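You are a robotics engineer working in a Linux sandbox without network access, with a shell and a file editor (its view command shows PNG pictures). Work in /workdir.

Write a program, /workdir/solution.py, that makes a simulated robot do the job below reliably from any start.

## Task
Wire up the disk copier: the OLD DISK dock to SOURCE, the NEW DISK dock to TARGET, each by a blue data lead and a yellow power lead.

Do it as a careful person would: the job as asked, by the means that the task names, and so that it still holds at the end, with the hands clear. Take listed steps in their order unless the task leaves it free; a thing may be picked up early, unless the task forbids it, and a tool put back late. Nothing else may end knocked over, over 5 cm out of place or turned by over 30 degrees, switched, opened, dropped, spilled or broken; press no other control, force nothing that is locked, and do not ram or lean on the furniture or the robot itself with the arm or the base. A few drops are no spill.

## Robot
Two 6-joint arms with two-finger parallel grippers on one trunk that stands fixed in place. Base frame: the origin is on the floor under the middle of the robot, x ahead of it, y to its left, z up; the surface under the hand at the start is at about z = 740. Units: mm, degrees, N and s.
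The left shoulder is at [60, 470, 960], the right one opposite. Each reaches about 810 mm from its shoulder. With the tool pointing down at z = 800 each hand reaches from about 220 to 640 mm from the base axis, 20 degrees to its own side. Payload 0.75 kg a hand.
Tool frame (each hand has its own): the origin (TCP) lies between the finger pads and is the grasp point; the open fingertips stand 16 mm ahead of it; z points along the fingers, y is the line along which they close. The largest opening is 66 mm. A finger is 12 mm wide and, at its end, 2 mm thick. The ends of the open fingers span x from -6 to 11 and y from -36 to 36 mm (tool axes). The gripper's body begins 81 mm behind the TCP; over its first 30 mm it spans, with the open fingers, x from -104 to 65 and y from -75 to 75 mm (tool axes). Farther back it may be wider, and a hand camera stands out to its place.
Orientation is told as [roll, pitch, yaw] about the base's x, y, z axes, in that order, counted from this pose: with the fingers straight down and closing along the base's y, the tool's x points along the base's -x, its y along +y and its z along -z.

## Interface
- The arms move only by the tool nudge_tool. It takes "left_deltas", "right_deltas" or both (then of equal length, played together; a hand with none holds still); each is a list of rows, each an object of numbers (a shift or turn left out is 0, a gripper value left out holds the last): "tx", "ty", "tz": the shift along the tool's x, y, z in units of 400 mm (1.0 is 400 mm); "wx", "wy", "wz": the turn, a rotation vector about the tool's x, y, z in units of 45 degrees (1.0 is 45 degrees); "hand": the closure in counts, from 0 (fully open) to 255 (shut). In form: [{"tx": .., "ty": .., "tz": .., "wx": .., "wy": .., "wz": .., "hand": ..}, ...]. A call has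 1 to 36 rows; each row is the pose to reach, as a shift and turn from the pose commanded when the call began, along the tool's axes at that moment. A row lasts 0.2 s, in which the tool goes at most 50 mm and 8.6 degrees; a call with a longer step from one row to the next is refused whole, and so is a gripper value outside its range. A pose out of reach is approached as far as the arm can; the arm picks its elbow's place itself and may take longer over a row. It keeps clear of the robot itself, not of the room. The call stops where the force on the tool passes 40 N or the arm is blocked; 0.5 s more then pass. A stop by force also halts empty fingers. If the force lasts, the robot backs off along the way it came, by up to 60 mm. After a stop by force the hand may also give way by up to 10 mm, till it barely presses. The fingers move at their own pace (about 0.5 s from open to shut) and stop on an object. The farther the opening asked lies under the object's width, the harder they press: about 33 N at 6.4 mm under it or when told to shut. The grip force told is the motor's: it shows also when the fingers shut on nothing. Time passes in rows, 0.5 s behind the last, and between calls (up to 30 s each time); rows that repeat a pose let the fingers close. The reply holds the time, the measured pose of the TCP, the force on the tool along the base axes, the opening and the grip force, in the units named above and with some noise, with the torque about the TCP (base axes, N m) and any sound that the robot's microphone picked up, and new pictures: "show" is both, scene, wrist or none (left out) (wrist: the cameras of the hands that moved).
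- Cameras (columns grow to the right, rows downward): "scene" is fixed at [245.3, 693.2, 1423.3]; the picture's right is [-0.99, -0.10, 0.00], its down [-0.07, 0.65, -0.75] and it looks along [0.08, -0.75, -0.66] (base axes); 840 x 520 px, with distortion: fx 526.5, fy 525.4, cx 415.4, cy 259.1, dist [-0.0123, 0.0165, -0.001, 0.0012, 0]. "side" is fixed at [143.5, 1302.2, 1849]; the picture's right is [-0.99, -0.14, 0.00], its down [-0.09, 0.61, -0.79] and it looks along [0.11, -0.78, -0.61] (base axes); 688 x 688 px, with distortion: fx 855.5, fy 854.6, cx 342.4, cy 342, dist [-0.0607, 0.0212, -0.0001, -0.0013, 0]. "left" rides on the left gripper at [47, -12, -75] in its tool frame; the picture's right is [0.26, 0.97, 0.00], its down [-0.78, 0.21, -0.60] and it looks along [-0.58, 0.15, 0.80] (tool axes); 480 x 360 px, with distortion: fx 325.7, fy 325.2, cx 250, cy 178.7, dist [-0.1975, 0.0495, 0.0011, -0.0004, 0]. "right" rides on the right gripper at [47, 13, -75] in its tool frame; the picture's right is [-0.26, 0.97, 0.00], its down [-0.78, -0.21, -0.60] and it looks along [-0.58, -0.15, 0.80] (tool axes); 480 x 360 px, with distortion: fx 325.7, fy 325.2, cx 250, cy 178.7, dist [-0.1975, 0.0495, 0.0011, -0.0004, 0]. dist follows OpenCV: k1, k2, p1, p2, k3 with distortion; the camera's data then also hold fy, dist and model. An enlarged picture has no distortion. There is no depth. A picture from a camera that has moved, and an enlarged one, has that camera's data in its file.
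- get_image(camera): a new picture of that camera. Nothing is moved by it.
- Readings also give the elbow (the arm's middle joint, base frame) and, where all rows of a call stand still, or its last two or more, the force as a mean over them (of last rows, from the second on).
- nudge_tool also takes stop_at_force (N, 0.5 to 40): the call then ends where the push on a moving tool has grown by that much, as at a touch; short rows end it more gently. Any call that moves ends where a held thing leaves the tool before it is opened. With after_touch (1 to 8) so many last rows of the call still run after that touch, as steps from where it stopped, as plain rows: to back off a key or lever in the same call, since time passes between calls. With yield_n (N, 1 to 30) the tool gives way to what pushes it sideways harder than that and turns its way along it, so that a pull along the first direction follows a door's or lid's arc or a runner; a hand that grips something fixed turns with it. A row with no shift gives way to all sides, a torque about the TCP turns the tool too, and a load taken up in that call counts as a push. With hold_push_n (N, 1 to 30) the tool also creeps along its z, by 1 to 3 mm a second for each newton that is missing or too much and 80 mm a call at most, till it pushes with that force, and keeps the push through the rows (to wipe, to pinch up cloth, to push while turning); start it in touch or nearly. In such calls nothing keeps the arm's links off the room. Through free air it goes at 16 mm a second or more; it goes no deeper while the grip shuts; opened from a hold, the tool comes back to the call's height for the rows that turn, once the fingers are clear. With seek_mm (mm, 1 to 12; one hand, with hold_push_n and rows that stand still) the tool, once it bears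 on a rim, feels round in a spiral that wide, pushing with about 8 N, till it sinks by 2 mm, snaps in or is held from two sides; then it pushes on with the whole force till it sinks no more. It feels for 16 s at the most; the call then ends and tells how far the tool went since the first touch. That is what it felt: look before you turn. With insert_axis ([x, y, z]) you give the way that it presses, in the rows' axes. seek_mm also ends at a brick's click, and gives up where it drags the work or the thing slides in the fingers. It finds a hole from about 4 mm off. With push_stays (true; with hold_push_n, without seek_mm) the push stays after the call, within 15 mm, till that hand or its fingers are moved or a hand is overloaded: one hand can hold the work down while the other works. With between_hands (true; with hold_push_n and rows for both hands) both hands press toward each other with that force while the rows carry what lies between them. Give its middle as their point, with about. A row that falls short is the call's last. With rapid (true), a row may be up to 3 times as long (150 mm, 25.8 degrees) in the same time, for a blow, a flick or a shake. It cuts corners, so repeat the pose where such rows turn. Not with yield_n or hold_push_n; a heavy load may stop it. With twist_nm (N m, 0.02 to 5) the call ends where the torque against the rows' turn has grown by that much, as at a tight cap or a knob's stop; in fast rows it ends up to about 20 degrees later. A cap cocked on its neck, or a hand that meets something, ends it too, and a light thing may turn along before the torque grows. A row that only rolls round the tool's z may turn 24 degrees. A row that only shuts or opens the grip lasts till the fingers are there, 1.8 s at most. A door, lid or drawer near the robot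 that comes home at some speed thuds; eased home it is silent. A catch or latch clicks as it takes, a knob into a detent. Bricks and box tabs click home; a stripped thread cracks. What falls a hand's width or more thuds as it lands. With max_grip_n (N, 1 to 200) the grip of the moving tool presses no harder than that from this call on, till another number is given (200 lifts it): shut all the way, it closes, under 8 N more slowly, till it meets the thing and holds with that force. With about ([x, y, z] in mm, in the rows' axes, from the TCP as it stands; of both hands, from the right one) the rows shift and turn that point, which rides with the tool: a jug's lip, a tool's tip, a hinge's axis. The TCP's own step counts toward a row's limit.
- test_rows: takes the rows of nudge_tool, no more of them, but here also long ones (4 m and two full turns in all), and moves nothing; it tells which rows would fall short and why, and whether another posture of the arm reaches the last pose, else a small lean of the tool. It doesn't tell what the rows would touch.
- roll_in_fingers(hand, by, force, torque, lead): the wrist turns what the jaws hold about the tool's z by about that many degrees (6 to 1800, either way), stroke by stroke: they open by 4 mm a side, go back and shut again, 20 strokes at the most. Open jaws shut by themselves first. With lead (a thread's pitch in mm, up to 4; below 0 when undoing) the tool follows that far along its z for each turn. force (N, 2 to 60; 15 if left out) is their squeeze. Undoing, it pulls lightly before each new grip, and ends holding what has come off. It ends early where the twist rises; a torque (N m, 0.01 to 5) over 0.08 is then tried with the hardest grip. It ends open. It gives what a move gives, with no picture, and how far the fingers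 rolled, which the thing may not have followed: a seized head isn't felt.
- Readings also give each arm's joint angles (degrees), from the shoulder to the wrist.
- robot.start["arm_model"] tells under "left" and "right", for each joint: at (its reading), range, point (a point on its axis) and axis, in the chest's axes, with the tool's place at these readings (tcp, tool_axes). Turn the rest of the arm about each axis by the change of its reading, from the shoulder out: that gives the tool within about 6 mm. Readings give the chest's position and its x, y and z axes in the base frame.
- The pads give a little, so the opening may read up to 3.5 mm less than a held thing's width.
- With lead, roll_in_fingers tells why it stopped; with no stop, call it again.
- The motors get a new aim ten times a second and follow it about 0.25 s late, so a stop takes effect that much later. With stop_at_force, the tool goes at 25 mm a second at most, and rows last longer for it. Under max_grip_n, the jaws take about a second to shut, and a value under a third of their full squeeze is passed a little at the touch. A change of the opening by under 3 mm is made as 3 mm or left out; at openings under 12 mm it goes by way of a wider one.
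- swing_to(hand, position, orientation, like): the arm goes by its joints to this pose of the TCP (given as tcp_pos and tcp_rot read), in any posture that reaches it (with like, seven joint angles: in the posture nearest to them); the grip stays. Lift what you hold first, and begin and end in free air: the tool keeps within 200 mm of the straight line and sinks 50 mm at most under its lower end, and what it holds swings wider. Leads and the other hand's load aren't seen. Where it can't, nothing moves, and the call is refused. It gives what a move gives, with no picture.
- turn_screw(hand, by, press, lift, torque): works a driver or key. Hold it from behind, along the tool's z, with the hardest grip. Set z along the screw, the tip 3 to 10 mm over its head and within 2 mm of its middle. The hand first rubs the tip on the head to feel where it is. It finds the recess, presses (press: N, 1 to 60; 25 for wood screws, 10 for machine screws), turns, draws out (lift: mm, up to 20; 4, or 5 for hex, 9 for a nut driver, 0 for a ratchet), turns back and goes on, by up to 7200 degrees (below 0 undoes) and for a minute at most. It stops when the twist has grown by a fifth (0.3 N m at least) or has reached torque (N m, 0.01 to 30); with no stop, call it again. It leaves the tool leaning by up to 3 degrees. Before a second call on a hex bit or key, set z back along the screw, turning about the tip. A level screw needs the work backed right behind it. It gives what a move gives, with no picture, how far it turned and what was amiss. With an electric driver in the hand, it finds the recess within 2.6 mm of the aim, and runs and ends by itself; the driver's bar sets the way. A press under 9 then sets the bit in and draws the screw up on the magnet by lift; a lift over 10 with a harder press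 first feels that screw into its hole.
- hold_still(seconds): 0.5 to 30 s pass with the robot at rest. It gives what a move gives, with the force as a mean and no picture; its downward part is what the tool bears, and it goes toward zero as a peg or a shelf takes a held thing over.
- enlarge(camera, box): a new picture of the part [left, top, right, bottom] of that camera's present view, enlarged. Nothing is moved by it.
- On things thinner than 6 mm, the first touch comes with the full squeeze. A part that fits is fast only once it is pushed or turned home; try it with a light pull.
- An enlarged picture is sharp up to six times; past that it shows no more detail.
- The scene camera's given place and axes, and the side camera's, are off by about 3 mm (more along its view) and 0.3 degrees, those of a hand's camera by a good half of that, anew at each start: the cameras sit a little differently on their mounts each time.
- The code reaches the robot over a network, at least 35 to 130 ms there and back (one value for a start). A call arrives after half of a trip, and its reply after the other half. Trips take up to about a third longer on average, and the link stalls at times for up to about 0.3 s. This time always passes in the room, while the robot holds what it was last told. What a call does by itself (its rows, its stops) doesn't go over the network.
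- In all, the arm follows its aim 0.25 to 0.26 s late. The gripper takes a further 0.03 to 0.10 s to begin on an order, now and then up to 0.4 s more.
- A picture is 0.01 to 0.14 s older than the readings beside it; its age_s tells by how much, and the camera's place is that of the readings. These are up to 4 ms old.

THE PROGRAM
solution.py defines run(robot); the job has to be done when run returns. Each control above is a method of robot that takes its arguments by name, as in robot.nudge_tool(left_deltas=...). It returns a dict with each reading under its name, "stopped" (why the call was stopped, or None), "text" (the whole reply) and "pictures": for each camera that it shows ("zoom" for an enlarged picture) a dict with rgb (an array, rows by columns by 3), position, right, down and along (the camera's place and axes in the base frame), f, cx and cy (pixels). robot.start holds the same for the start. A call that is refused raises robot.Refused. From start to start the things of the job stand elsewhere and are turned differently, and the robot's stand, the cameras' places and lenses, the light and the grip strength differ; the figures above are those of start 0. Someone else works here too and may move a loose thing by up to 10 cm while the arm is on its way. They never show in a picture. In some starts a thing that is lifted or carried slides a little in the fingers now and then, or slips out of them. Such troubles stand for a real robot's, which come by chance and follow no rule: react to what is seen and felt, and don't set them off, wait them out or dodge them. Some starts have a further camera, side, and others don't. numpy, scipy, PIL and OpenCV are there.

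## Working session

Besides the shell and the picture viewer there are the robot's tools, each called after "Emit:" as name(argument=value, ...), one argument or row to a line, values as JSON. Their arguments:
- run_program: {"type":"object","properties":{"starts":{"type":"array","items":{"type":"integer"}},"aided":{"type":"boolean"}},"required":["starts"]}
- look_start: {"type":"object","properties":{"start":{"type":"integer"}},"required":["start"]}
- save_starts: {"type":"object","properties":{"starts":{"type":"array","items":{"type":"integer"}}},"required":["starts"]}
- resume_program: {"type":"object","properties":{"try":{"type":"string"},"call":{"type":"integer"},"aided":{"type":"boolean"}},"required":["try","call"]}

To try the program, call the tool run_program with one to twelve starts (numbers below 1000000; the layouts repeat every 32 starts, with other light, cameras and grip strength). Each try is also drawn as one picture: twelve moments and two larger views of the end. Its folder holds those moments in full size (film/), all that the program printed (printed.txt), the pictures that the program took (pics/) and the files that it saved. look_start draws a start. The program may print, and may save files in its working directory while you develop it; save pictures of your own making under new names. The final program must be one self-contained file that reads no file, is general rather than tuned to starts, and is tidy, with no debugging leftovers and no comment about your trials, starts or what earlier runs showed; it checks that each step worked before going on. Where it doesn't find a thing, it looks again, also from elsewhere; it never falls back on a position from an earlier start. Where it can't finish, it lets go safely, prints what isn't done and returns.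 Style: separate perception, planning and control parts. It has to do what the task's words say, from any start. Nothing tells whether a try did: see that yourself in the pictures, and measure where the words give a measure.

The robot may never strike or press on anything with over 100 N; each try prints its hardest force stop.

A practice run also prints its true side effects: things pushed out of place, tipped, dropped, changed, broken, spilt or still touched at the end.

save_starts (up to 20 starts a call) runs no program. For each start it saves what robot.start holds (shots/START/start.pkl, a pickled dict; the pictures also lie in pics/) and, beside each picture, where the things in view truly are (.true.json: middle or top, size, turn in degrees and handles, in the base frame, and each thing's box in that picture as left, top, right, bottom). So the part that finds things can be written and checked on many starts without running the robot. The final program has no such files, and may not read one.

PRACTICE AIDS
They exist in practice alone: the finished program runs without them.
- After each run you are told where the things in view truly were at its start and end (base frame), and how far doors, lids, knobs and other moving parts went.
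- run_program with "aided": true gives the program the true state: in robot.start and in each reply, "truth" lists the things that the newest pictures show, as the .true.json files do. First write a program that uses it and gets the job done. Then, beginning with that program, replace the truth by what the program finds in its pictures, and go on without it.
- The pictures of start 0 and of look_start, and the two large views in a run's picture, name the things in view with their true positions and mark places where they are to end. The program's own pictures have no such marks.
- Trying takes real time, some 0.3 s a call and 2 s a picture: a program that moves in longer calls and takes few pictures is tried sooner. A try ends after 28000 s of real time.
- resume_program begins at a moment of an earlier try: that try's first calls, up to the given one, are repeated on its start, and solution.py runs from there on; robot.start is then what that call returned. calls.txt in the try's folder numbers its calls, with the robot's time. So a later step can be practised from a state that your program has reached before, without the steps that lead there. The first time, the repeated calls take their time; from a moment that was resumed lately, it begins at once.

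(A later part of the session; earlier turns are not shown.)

```bash
cd /workdir && ls && ls bak && wc -l src/*.py
```

```text
__pycache__
bak
build.sh
dev
pics
runs
shots
solution.py
src
start0
tools
v.png
v1.png
view
src012
src013
src019
src020
src021
src022
src024
src025
src026
src027w
   146 src/a_geometry.py
   198 src/b_models.py
   194 src/c_vision.py
   145 src/d_world.py
   218 src/e_plugs.py
   298 src/f_table.py
   463 src/g_planning.py
   184 src/h_control.py
   268 src/i_skills.py
   190 src/j_job.py
  2304 total
```

```bash
cd /workdir && cp -r src bak/src027x && cat src/g_planning.py
```

```text
# ======================================================================================
# Planning
# ======================================================================================

SIDES = {"left": 1, "right": -1}
ENTRY_DISTANCE = 100.0
DRAG_HEIGHT = 14.0


def other_side(side):
    return next(other for other in SIDES if other != side)


def backed(tool, distance):
    """A tool's pose drawn back along its fingers."""
    return tool.shifted(-tool.R[:, 2] * distance)


def hold_pose(kind, lean, shift, flipped=False, rise=1.2):
    """A plug's pose in the axes of a tool whose fingertips are shift ahead of its middle, rise over its underside."""
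    tool = tool_pose([0, 0, 0], lean, np.pi * flipped)
    tips = tool([(-6, 0, 16), (8, 0, 16)])
    tool.p = EX * (shift - tips[:, 0].mean()) - EZ * (PLUGS[kind].height / 2 - rise + tips[:, 2].min())
    return tool.inverse()


def grip_frame(plug):
    """The frame by which the fingers take a loose plug: rolled with it as far as the table leaves them room."""
    shape, roll = PLUGS[plug.kind], plug.roll
    if plug.kind == "power" or plug.on_edge:
        roll = wrapped(4 * roll) / 4
    height, reach = max(plug.pose.p[2] - TABLE_Z, shape.height / 2), shape.width / 2 + 8
    follow = np.clip(abs(roll) - 5 * DEG, 0, np.arcsin(min((height - 3) / reach, 0.55)))
    raised = max(0.0, reach * np.sin(follow) + shape.height / 2 - height)
    along = plug.pose.R[:, 0]
    across = unit(np.cross(EZ, along))
    level = Pose(np.c_[along, across, np.cross(along, across)], plug.pose.p)
    return level @ Pose(turn(EX * follow * np.sign(roll))) @ Pose(p=EZ * raised)


def pinched(hold):
    """A plug's pose in the tool's axes once the pads have centred and squared it."""
    along, across = unit(hold.R[:, 0] * [1, 0, 1]), EY * np.sign(hold.R[1, 1])
    return Pose(np.c_[along, across, np.cross(along, across)], hold.p * [1, 0, 1])


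def flat_frame(point, way, kind):
    """The frame of a plug that would lie flat at a point, heading this way."""
    return Pose(turn(EZ * np.arctan2(way[1], way[0])), [*point[:2], TABLE_Z + PLUGS[kind].height / 2])


def clutter_cost(tool, opening, obstacles):
    """How badly the fingers would meet other things on their way in and as they shut: 0 if clear, 3 if they catch one."""
    x, y, z = tool.inverse()(obstacles[:, :3]).T
    radius, firmness = obstacles[:, 3:].T
    height = np.clip(16 - z, 0, 75)
    tips = np.maximum.reduce([1.6 * (z - 15.5), np.abs(x - 1) - 7, np.abs(y) - opening / 2 - 2])
    wedges = np.maximum.reduce([z - 13, np.abs(x - 1) - 7 - 0.3 * height,
                                np.abs(y) - opening / 2 - 2 - np.minimum(0.47 * height, 27)])
    costs = [weight * np.clip(1 - (gap - radius) / 3.5, 0, 2.5)
             for gap, weight in ((tips, np.maximum(firmness, 1.8)), (wedges, firmness))]
    return float(np.max(costs, initial=0.0))


def link_of(label):
    return next(link for link in LINKS if label in link)


def mate(label):
    """The label of the socket that is to be joined to this one."""
    return next(other for other in link_of(label) if other != label)


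def strain(label, tail, other_tail):
    """How ill a lead lies with the end meant for a socket here: looped over itself, or dragged and twisted."""
    to_its_side = (tail[1] - other_tail[1]) * (1 if label == link_of(label)[0] else -1)
    return np.clip((100 - to_its_side) / 50, 0, 2) + np.clip((np.hypot(*(tail - other_tail)[:2]) - 255) / 40, 0, 2.5)


def hanging_cord(first, last):
    """Seen from above, a cord between two sockets: the farther apart they are, the sooner it bends inward."""
    wide = np.clip((np.linalg.norm(last - first) - 140) / 100, 0, 1)
    straight, inward, depth = EX * (125 - 83 * wide), (last - first) * 0.165 * wide, EX * 136
    points = np.array([first, first - straight, first - depth + inward, last - depth - inward, last - straight, last])
    t = np.linspace(0, 1, 90)[:, None, None]
    while points.shape[-2] > 1:
        points = points[..., :-1, :] * (1 - t) + points[..., 1:, :] * t
    return points[:, 0]


@dataclass
class Grasp:
    """A way to take a plug, by its body or by its cord: the tool's pose, the plug's pose in its axes, and the opening."""
    cost: float
    tool: Pose
    hold: Pose
    opening: float
    by_cord: bool = False


@dataclass
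class Step:
    """A plug, the socket it is meant for, the hand and grasp for it, and maybe a spot on the table that it goes to first."""
    cost: float
    plug: Plug
    label: str
    side: str
    grasp: Grasp
    spot: Pose = None


class Planner:
    """Chooses the next step from what lies on the table and from what has been tried."""

    SOCKET_LEANS = np.radians([26, 31, 21, 16, 36])
    MOVING_LEANS = np.radians([20, 5, 35, -10, -25])
    EASY = 0.9
    # How far before the boxes things may be put.
    TABLE_DEPTH = 235.0

    def __init__(self, world):
        self.world = world
        self.failed_grasps = []
        self.moves, self.tippings = Counter(), 0
        self.hand = hand_points(24.0)

    def note_move(self, step):
        if step.spot is not None:
            self.moves[step.label, step.plug.kind, step.grasp.by_cord] += 1
            self.tippings += step.plug.on_edge and not step.grasp.by_cord

    def note_failure(self, step):
        self.failed_grasps.append(step.grasp.tool)

    def reach_cost(self, side, *tools):
        """How awkward these poses are for an arm, and the ways between them; infinite beyond its reach."""
        model, cost = self.world.kinematics[side], 0.0
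        joints = model.zero
        between = [a.moved(a.twist_to(b) * share) for a, b in zip(tools, tools[1:]) for share in (1 / 3, 2 / 3, 1)]
        for tool in [tools[0], *between]:
            joints = model.inverse(tool, joints)
            elbow, roll, wrist = joints[2:5] / DEG
            if (np.linalg.norm(model.forward(joints)[0].p - tool.p) > 1 or elbow < 24 or wrist < 7 or abs(roll) > 120
                    or (joints != model.within_range(joints, 6 * DEG)).any()):
                return np.inf
            cost = max(cost, (45 - elbow) / 40, (20 - wrist) / 40)
        return cost

    def reachable(self, side, tool):
        """The pose, shifted toward the arm's own side as far as its reach needs."""
        poses = (tool.shifted(EY * SIDES[side] * shift) for shift in range(0, 200, 15))
        return next((pose for pose in poses if self.reach_cost(side, pose) < 0.3), tool)

    def clearance(self, tool):
        """How far the hand stays from the boxes and the disks, and its body from the table."""
        gaps = [tool(self.hand[self.hand[:, 2] < -60])[:, 2].min() - TABLE_Z - 8]
        for name, blocks in BLOCKS.items():
            u, v, out = (self.world.face(name).inverse() @ tool)(self.hand).T
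            gaps += [np.maximum.reduce([out + near, -out - far, np.abs(u) - half, v - height]).min()
                     for near, far, half, height in blocks]
        return min(gaps)

    def socket_cost(self, side, label, kind, hold):
        """How well a plug held in this way can be pushed home by this arm."""
        tool = self.world.seat(label, kind) @ hold.inverse()
        clearance = self.clearance(tool)
        if clearance < 1.5:
            return np.inf
        room_to_swivel = self.clearance(self.world.seat(label, kind) @ Pose(turn(EY * 4 * DEG)) @ hold.inverse())
        return self.reach_cost(side, tool) + max(0.0, (5 - clearance) / 10) + 0.2 * (room_to_swivel < 2)

    def socket_hold(self, side, label, kind):
        """The best hold for an arm on a plug that is in a socket."""
        holds = [hold_pose(kind, lean, 0) for lean in self.SOCKET_LEANS]
        return min(holds, key=lambda hold: self.socket_cost(side, label, kind, hold))

    def other_viewpoint(self, side, tool):
        """A pose from which the hand's camera sees what lies before the fingers from the side."""
        poses = [backed(tool, distance) @ Pose(turn(EZ * roll * DEG)) for distance in (25, 60) for roll in (85, -85, 50, -50)]
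        return next((pose for pose in poses if self.clearance(pose) > 15 and self.reach_cost(side, tool, pose) < np.inf),
                    backed(tool, 60))

    def lift_for(self, step, layout):
        """The shift that lifts a plug: along the fingers, or straight up if that would scoop up a cord behind it."""
        tool = step.grasp.tool
        x, y, _ = step.plug.pose.inverse()(layout.obstacles(step.plug, own_cord=False)[:, :3]).T
        on_its_way = np.abs(y) < 15
        raised = tool.shifted(0.85 * ENTRY_DISTANCE * EZ)
        if ((on_its_way & (x > -90) & (x < -15)).any() and not (on_its_way & (x > 0) & (x < 30)).any()
                and self.clearance(raised) > 8 and self.reach_cost(step.side, tool, raised) < 0.45):
            return raised.p - tool.p
        return backed(tool, ENTRY_DISTANCE).p - tool.p

    def _rated(self, candidates, width, rooms, obstacles, by_cord=False):
        """Grasps for those candidates (a cost, a tool's pose and a hold) that keep off the boxes, the least hindered first."""
        grasps = []
        for cost, tool, hold in candidates:
            near = obstacles[np.linalg.norm(obstacles[:, :3] - tool.p, axis=1) < 110]
            hindrance, opening = min((clutter_cost(tool, width + room, near) + (rooms[0] - room) / 30, width + room)
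                                     for room in rooms)
            if all(self.clearance(backed(tool, distance)) > 4 for distance in (0, 50, ENTRY_DISTANCE)):
                grasps.append(Grasp(cost + hindrance + self._failure_cost(tool), tool, hold, opening, by_cord))
        return sorted(grasps, key=lambda grasp: grasp.cost)

    def _body_grasps(self, plug, obstacles, holds):
        """The ways to take a plug where it lies, for holds that are given with their costs."""
        frame = grip_frame(plug)
        candidates = [(cost, frame @ hold.inverse(), hold) for cost, hold in holds]
        return self._rated(candidates, PLUGS[plug.kind].width, (18, 12, 7), obstacles)

    def _socket_grasps(self, plug, obstacles):
        """The ways to take a plug so that it can be pushed home."""
        holds = [(0.06 * rank + 0.04 * (2.5 - shift), hold_pose(plug.kind, lean, shift))
                 for rank, lean in enumerate(self.SOCKET_LEANS) for shift in (2.5, 0, -3, -6)]
        return self._body_grasps(plug, obstacles, holds)

    def _moving_grasps(self, plug, obstacles):
        """The ways to take a plug just to move it; a high grip stays above a cord that lies against it."""
        holds = []
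        for flipped, shift in itertools.product((False, True), (0, 5, -5, 10, -10, -14)):
            cost = 0.04 * abs(shift) + 0.2 * flipped
            holds += [(cost + 0.06 * rank, hold_pose(plug.kind, lean, shift, flipped))
                      for rank, lean in enumerate(self.MOVING_LEANS)]
            if abs(shift) <= 5:
                holds.append((cost + 0.4, hold_pose(plug.kind, 0, shift, flipped, rise=4.8)))
        return self._body_grasps(plug, obstacles, holds)

    def _pinches(self, plug, layout):
        """The ways to take a plug by its cord, with the fingertips on the table."""
        cord, candidates = layout.cord_from(plug), []
        middle = cord[0] + unit(cord[0] - cord[3]) * np.linalg.norm(PLUGS[plug.kind].tail)
        for index, lean, flipped in itertools.product((4, 8, 12, 17, 23, 30, 38), (0, 15), (False, True)):
            frame = flat_frame(cord[index], cord[index - 2] - cord[index + 2], plug.kind).shifted(-2.5 * EZ)
            tool = frame @ hold_pose(plug.kind, lean * DEG, 0, flipped).inverse()
            hold = tool.inverse() @ flat_frame(middle, middle - cord[index], plug.kind)
            candidates.append((index / 50 + lean / 100 + 0.1 * flipped, tool, hold))
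        return self._rated(candidates, 2 * PLUGS[plug.kind].cord_radius, (20, 13), layout.obstacles(plug, False), True)

    def _failure_cost(self, tool):
        """A grasp that is like one which has failed costs more."""
        twists = [tool.twist_to(other) for other in self.failed_grasps]
        return sum(0.8 * np.exp(-np.sum((twist[:3] / 6) ** 2) - np.sum((twist[3:] / 0.25) ** 2)) for twist in twists)

    def _seated(self, label, kind):
        return Plug(kind, self.world.seat(label, kind), socket=label)

    def _direct_step(self, plug, label, layout):
        """The best way to take a plug straight to a socket, or None."""
        if plug.on_edge:
            return None
        best = None
        for grasp in self._socket_grasps(plug, layout.obstacles(plug)):
            if best is not None and grasp.cost >= best.cost:
                break
            goal = self.world.socket(label, plug.kind).shifted(-EX * 60) @ grasp.hold.inverse()
            for side in SIDES:
                cost = grasp.cost + self.socket_cost(side, label, plug.kind, grasp.hold)
                if cost < np.inf:
                    cost += self.reach_cost(side, grasp.tool, backed(grasp.tool, ENTRY_DISTANCE), goal)
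                if cost < (np.inf if best is None else best.cost):
                    best = Step(cost, plug, label, side, grasp)
        return best

    def _strains(self, plug, label, tail):
        """How ill a lead would lie with this plug's tail here: at once, and after its other end is plugged in."""
        later = 0.0 if plug.partner.socket else strain(mate(label), self._seated(mate(label), plug.kind).tail, tail)
        return strain(label, tail, plug.partner.tail) + later

    def _ranked(self, spots, plug, label, layout):
        """Those spots on the table from which a plug can go straight to a socket, with their costs, best first."""
        shape, socket, rated = PLUGS[plug.kind], self.world.socket(label, plug.kind), []
        obstacles, hold = layout.obstacles(plug, own_cord=False), hold_pose(plug.kind, self.SOCKET_LEANS[0], 2.5)
        for spot in spots:
            tail, heading = spot(shape.tail), Plug(plug.kind, spot).heading
            crowding = np.linalg.norm(obstacles[:, None, :2] - spot(np.outer([-20, 0, 20], EX))[:, :2], axis=2)
            cost = (np.clip((30 - crowding.min(initial=np.inf)) / 12, 0, 3) + self._strains(plug, label, tail)
                    + abs(spot.p[1] - socket.p[1]) / 1500 + abs(heading) / 9 + abs(wrapped(heading - plug.heading)) / 20
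                    + max(0.0, spot.p[0] - self.world.front + 80) / 40)
            taut = plug.partner.socket and np.linalg.norm(tail - plug.partner.tail) > 0.85 * CORD_LENGTH
            if abs(spot.p[1] - self.world.face("copier").p[1]) < 330 and spot.p[0] > self.world.front - self.TABLE_DEPTH and not taut:
                rated.append((cost, spot))
        sides = [side for side in SIDES if self.socket_cost(side, label, plug.kind, hold) < np.inf]
        return (item for item in sorted(rated, key=lambda item: item[0])
                if any(self.reach_cost(side, item[1] @ hold.inverse()) < 0.2 for side in sides))

    def _spots(self, plug, label, layout):
        """The best places to lay a plug down on its way to a socket, with their costs."""
        middle = self.world.socket(label, plug.kind).p[1]
        spots = [flat_frame([self.world.front - back, middle + y], [np.cos(heading), np.sin(heading)], plug.kind)
                 for back in (80, 105, 130, 155) for y in range(-240, 241, 20) for heading in np.radians([0, -35, 35, -70, 70])]
        return list(itertools.islice(self._ranked(spots, plug, label, layout), 40))

    def _first_reached(self, spots, plug, side, tool, hold):
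        """The best of the spots that a hand can carry a plug to; one held on edge is let go half tipped over."""
        tipping = (-1) ** self.tippings
        tips = [Pose(turn(EX * sign * 45 * DEG), EZ * 10) for sign in (tipping, -tipping)] if plug.on_edge else [Pose()]
        for tip, (cost, spot) in itertools.product(tips, spots):
            goal = spot @ tip @ hold.inverse()
            if self.clearance(goal) > 5 and self.reach_cost(side, tool, goal) < 0.45:
                return cost, spot @ tip
        return None, None

    def spot_for(self, step, layout, tool, hold):
        """Where a hand should put the plug of a step that it can't finish, or None."""
        return self._first_reached(self._spots(step.plug, step.label, layout), step.plug, step.side, tool, hold)[1]

    def _moving_step(self, plug, label, layout, spots):
        """The best way to lay a plug down on one of the spots, or None."""
        grasps, best = self._moving_grasps(plug, layout.obstacles(plug)), None
        for grasp, side in itertools.product(grasps[:40] if spots else [], SIDES):
            cost = grasp.cost + 0.7 + 0.5 * self.moves[label, plug.kind, False]
            if best is not None and cost + spots[0][0] > best.cost - 0.2:
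                break
            if self.reach_cost(side, grasp.tool, backed(grasp.tool, ENTRY_DISTANCE)) < 0.45:
                spot_cost, spot = self._first_reached(spots, plug, side, grasp.tool, grasp.hold)
                if spot is not None and (best is None or cost + spot_cost < best.cost):
                    best = Step(cost + spot_cost, plug, label, side, grasp, spot)
        return best

    def _drag_spots(self, plug, grasp, cord):
        """Where a plug may be drawn to, with the fingers still over the table and the rest of the cord still slack."""
        rest = cord[np.argmin(np.linalg.norm(cord - grasp.tool.p, axis=1)):]
        slack = 0.85 * np.linalg.norm(np.diff(rest, axis=0), axis=1).sum()
        for angle, length in itertools.product((0, 20, -20, 40, -40, 60, -60), (45, 70, 95)):
            spot = grasp.tool @ grasp.hold @ Pose(turn(EZ * angle * DEG)) @ Pose(p=-EX * length)
            end = (spot @ grasp.hold.inverse()).p
            if end[0] > self.world.front - self.TABLE_DEPTH and np.linalg.norm(end - plug.partner.tail) < slack:
                yield spot

    def _dragging_step(self, plug, label, layout, limit):
        """The best way, if it costs less than the limit, to draw a plug into the clear by its cord; else None."""
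        obstacles, best = layout.obstacles(plug, own_cord=False), None
        for grasp in self._pinches(plug, layout):
            cost = grasp.cost + 1.3 + 0.7 * self.moves[label, plug.kind, True]
            if cost > limit:
                break
            entry = backed(grasp.tool, ENTRY_DISTANCE)
            sides = [side for side in SIDES if self.reach_cost(side, grasp.tool, entry) < 0.45]
            spots = self._drag_spots(plug, grasp, layout.cord_from(plug)) if sides else []
            for spot_cost, spot in self._ranked(spots, plug, label, layout):
                if cost + spot_cost > limit:
                    break
                first, last = (tool.shifted(DRAG_HEIGHT * EZ) for tool in (grasp.tool, spot @ grasp.hold.inverse()))
                way = [first.moved(first.twist_to(last) * share) for share in np.linspace(0, 1, 9)]
                total = cost + spot_cost + 0.4 * max(clutter_cost(tool, 4, obstacles) for tool in way)
                able = [side for side in sides if total < limit and self.reach_cost(side, first, last) < 0.45]
                if able and self.clearance(last) > 10:
                    best, limit = Step(total, plug, label, able[0], grasp, spot), total
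        return best

    def step_for(self, plug, label, layout):
        """The best step toward getting this plug into this socket, or None."""
        direct = self._direct_step(plug, label, layout)
        handy = direct is not None and direct.cost < self.EASY
        if direct is not None and not plug.partner.socket:
            direct.cost += strain(label, self._seated(label, plug.kind).tail, plug.partner.tail)
        if handy and direct.cost < self.EASY:
            return direct
        moving = self._moving_step(plug, label, layout, self._spots(plug, label, layout))
        if handy and moving is not None:
            tails = plug.tail, moving.spot(PLUGS[plug.kind].tail)
            if self._strains(plug, label, tails[1]) > self._strains(plug, label, tails[0]) - 0.15:
                return direct
        best = min(filter(None, (direct, moving)), key=lambda step: step.cost, default=None)
        if best is not None and best.grasp.cost < self.EASY:
            return best
        return self._dragging_step(plug, label, layout, np.inf if best is None else best.cost) or best

    def _lead_for(self, layout, link, kind):
        """The lead that is begun in these sockets, or else the free one that lies on their side."""
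        leads, outward = layout.leads(kind), 1 if link == LINKS[0] else -1
        seated = [plug for plug in layout.plugs if plug.kind == kind and plug.socket in link]
        if seated:
            return next((lead for lead in leads if seated[0] in lead and
                         all(plug.socket in (*link, None) for plug in lead) and len(seated) == 1), None)
        free = [lead for lead in leads[::outward] if not any(plug.socket for plug in lead)]
        if free and (len(leads) == 2 or outward * (free[0][0].pose.p + free[0][1].pose.p
                                                   - 2 * self.world.face("copier").p)[1] > 160):
            return free[0]
        return None

    def _foreseen(self, layout, link, kind):
        """The layout with a lead hanging between the sockets of a link."""
        start, end = (self._seated(label, kind) for label in link)
        cord = hanging_cord(start.tail, end.tail)
        return layout.plus([start, end], {start: np.c_[cord[:, :2], cord_heights(start, end, len(cord))]})

    def _difficulty(self, plug, layout, pose):
        """How hard a plug would be to take to a socket if it had this pose: from 0 to 3."""
        grasps = self._socket_grasps(replace(plug, pose=pose), layout.obstacles(plug, own_cord=False))
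        return min([grasp.cost for grasp in grasps[:1]] + [3.0])

    def _hindrance(self, plug, layout, foreseen):
        """How much harder a plug is to take in a foreseen layout than it is now."""
        return self._difficulty(plug, foreseen, plug.pose) - self._difficulty(plug, layout, plug.pose)

    def _partner_difficulty(self, plug, label, layout):
        """How hard a lead's other end will be to take once this one has gone to its socket and swung it round."""
        seated, partner = self._seated(label, plug.kind), plug.partner
        swing = np.clip((plug.pose.p - seated.pose.p)[1] / 250, -0.5, 0.5)
        return self._difficulty(partner, layout.plus([seated]), partner.pose @ Pose(turn(EZ * swing)))

    def _opening_cost(self, layout, lead, link):
        """What speaks against beginning this lead now: others that lie on it, and plugs that it would be over."""
        foreseen = self._foreseen(layout, link, lead[0].kind)
        hindrance = sum(self._hindrance(plug, layout, foreseen)
                        for plug in layout.plugs if not plug.socket and plug not in lead)
        return 1.5 + 0.7 * hindrance + 2.5 * sum(plug in lead for plug in layout.buried)

    def _clearing_step(self, step, wishes, layout):
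        """A step that first takes a plug away which the lead of the given step would hang over, or None."""
        foreseen = self._foreseen(layout, link_of(step.label), step.plug.kind)
        for _, plug, label in wishes:
            untouched = plug not in (step.plug, step.plug.partner) and not self.moves[label, plug.kind, False]
            if untouched and self._hindrance(plug, layout, foreseen) > 1.3:
                spots = [(cost, spot) for cost, spot in self._spots(plug, label, foreseen)
                         if self._difficulty(plug, foreseen, spot) < 0.3]
                moving = self._moving_step(plug, label, layout, spots)
                if moving is not None and moving.grasp.cost < self.EASY and moving.cost < 2.5:
                    return moving
        return None

    def next_step(self, layout, near_link):
        """The best step of all, or None. A lead that is begun comes first, and then those of the nearer link."""
        wishes = []
        for link, kind in itertools.product(LINKS, PLUGS):
            lead = self._lead_for(layout, link, kind) or []
            loose = [plug for plug in lead if not plug.socket]
            if len(loose) == 1:
                wishes.append((0.0, loose[0], mate(loose[0].partner.socket)))
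            elif loose:
                cost = self._opening_cost(layout, lead, link) + 0.8 * (link != near_link)
                wishes += [(cost + 0.7 * self._partner_difficulty(plug, label, layout), plug, label)
                           for plug, label in zip(lead, link)]
        best = None
        for cost, plug, label in sorted(wishes, key=lambda wish: wish[0]):
            step = self.step_for(plug, label, layout) if best is None or cost < best.cost else None
            if step is not None and (best is None or step.cost + cost < best.cost):
                best = replace(step, cost=step.cost + cost)
        if best is None or best.plug.partner.socket:
            return best
        return self._clearing_step(best, wishes, layout) or best

    def undoing_step(self, layout):
        """A step that pulls out a plug whose lead can't join the right two sockets from there, or None."""
        seated = {(plug.socket, plug.kind): plug for plug in layout.plugs if plug.socket and plug.partner}
        for (label, kind), plug in sorted(seated.items(), key=lambda item: "DISK" in item[0][0]):
            wrong = plug.partner.socket not in (None, mate(label))
            if (wrong or seated.get((mate(label), kind), plug.partner) is not plug.partner) and not layout.doubt[kind]:
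                side = self.side_for(label, kind)
                hold = self.socket_hold(side, label, kind)
                grasp = Grasp(0.0, plug.pose @ hold.inverse(), hold, PLUGS[kind].width + 14)
                step = Step(0.0, plug, mate(plug.partner.socket) if wrong else label, side, grasp)
                step.spot = self.spot_for(step, layout, grasp.tool, hold)
                if step.spot is not None:
                    return step
        return None

    def side_for(self, label, kind):
        """The arm that reaches a socket best."""
        return "left" if self.world.socket(label, kind).p[1] > 0 else "right"
```

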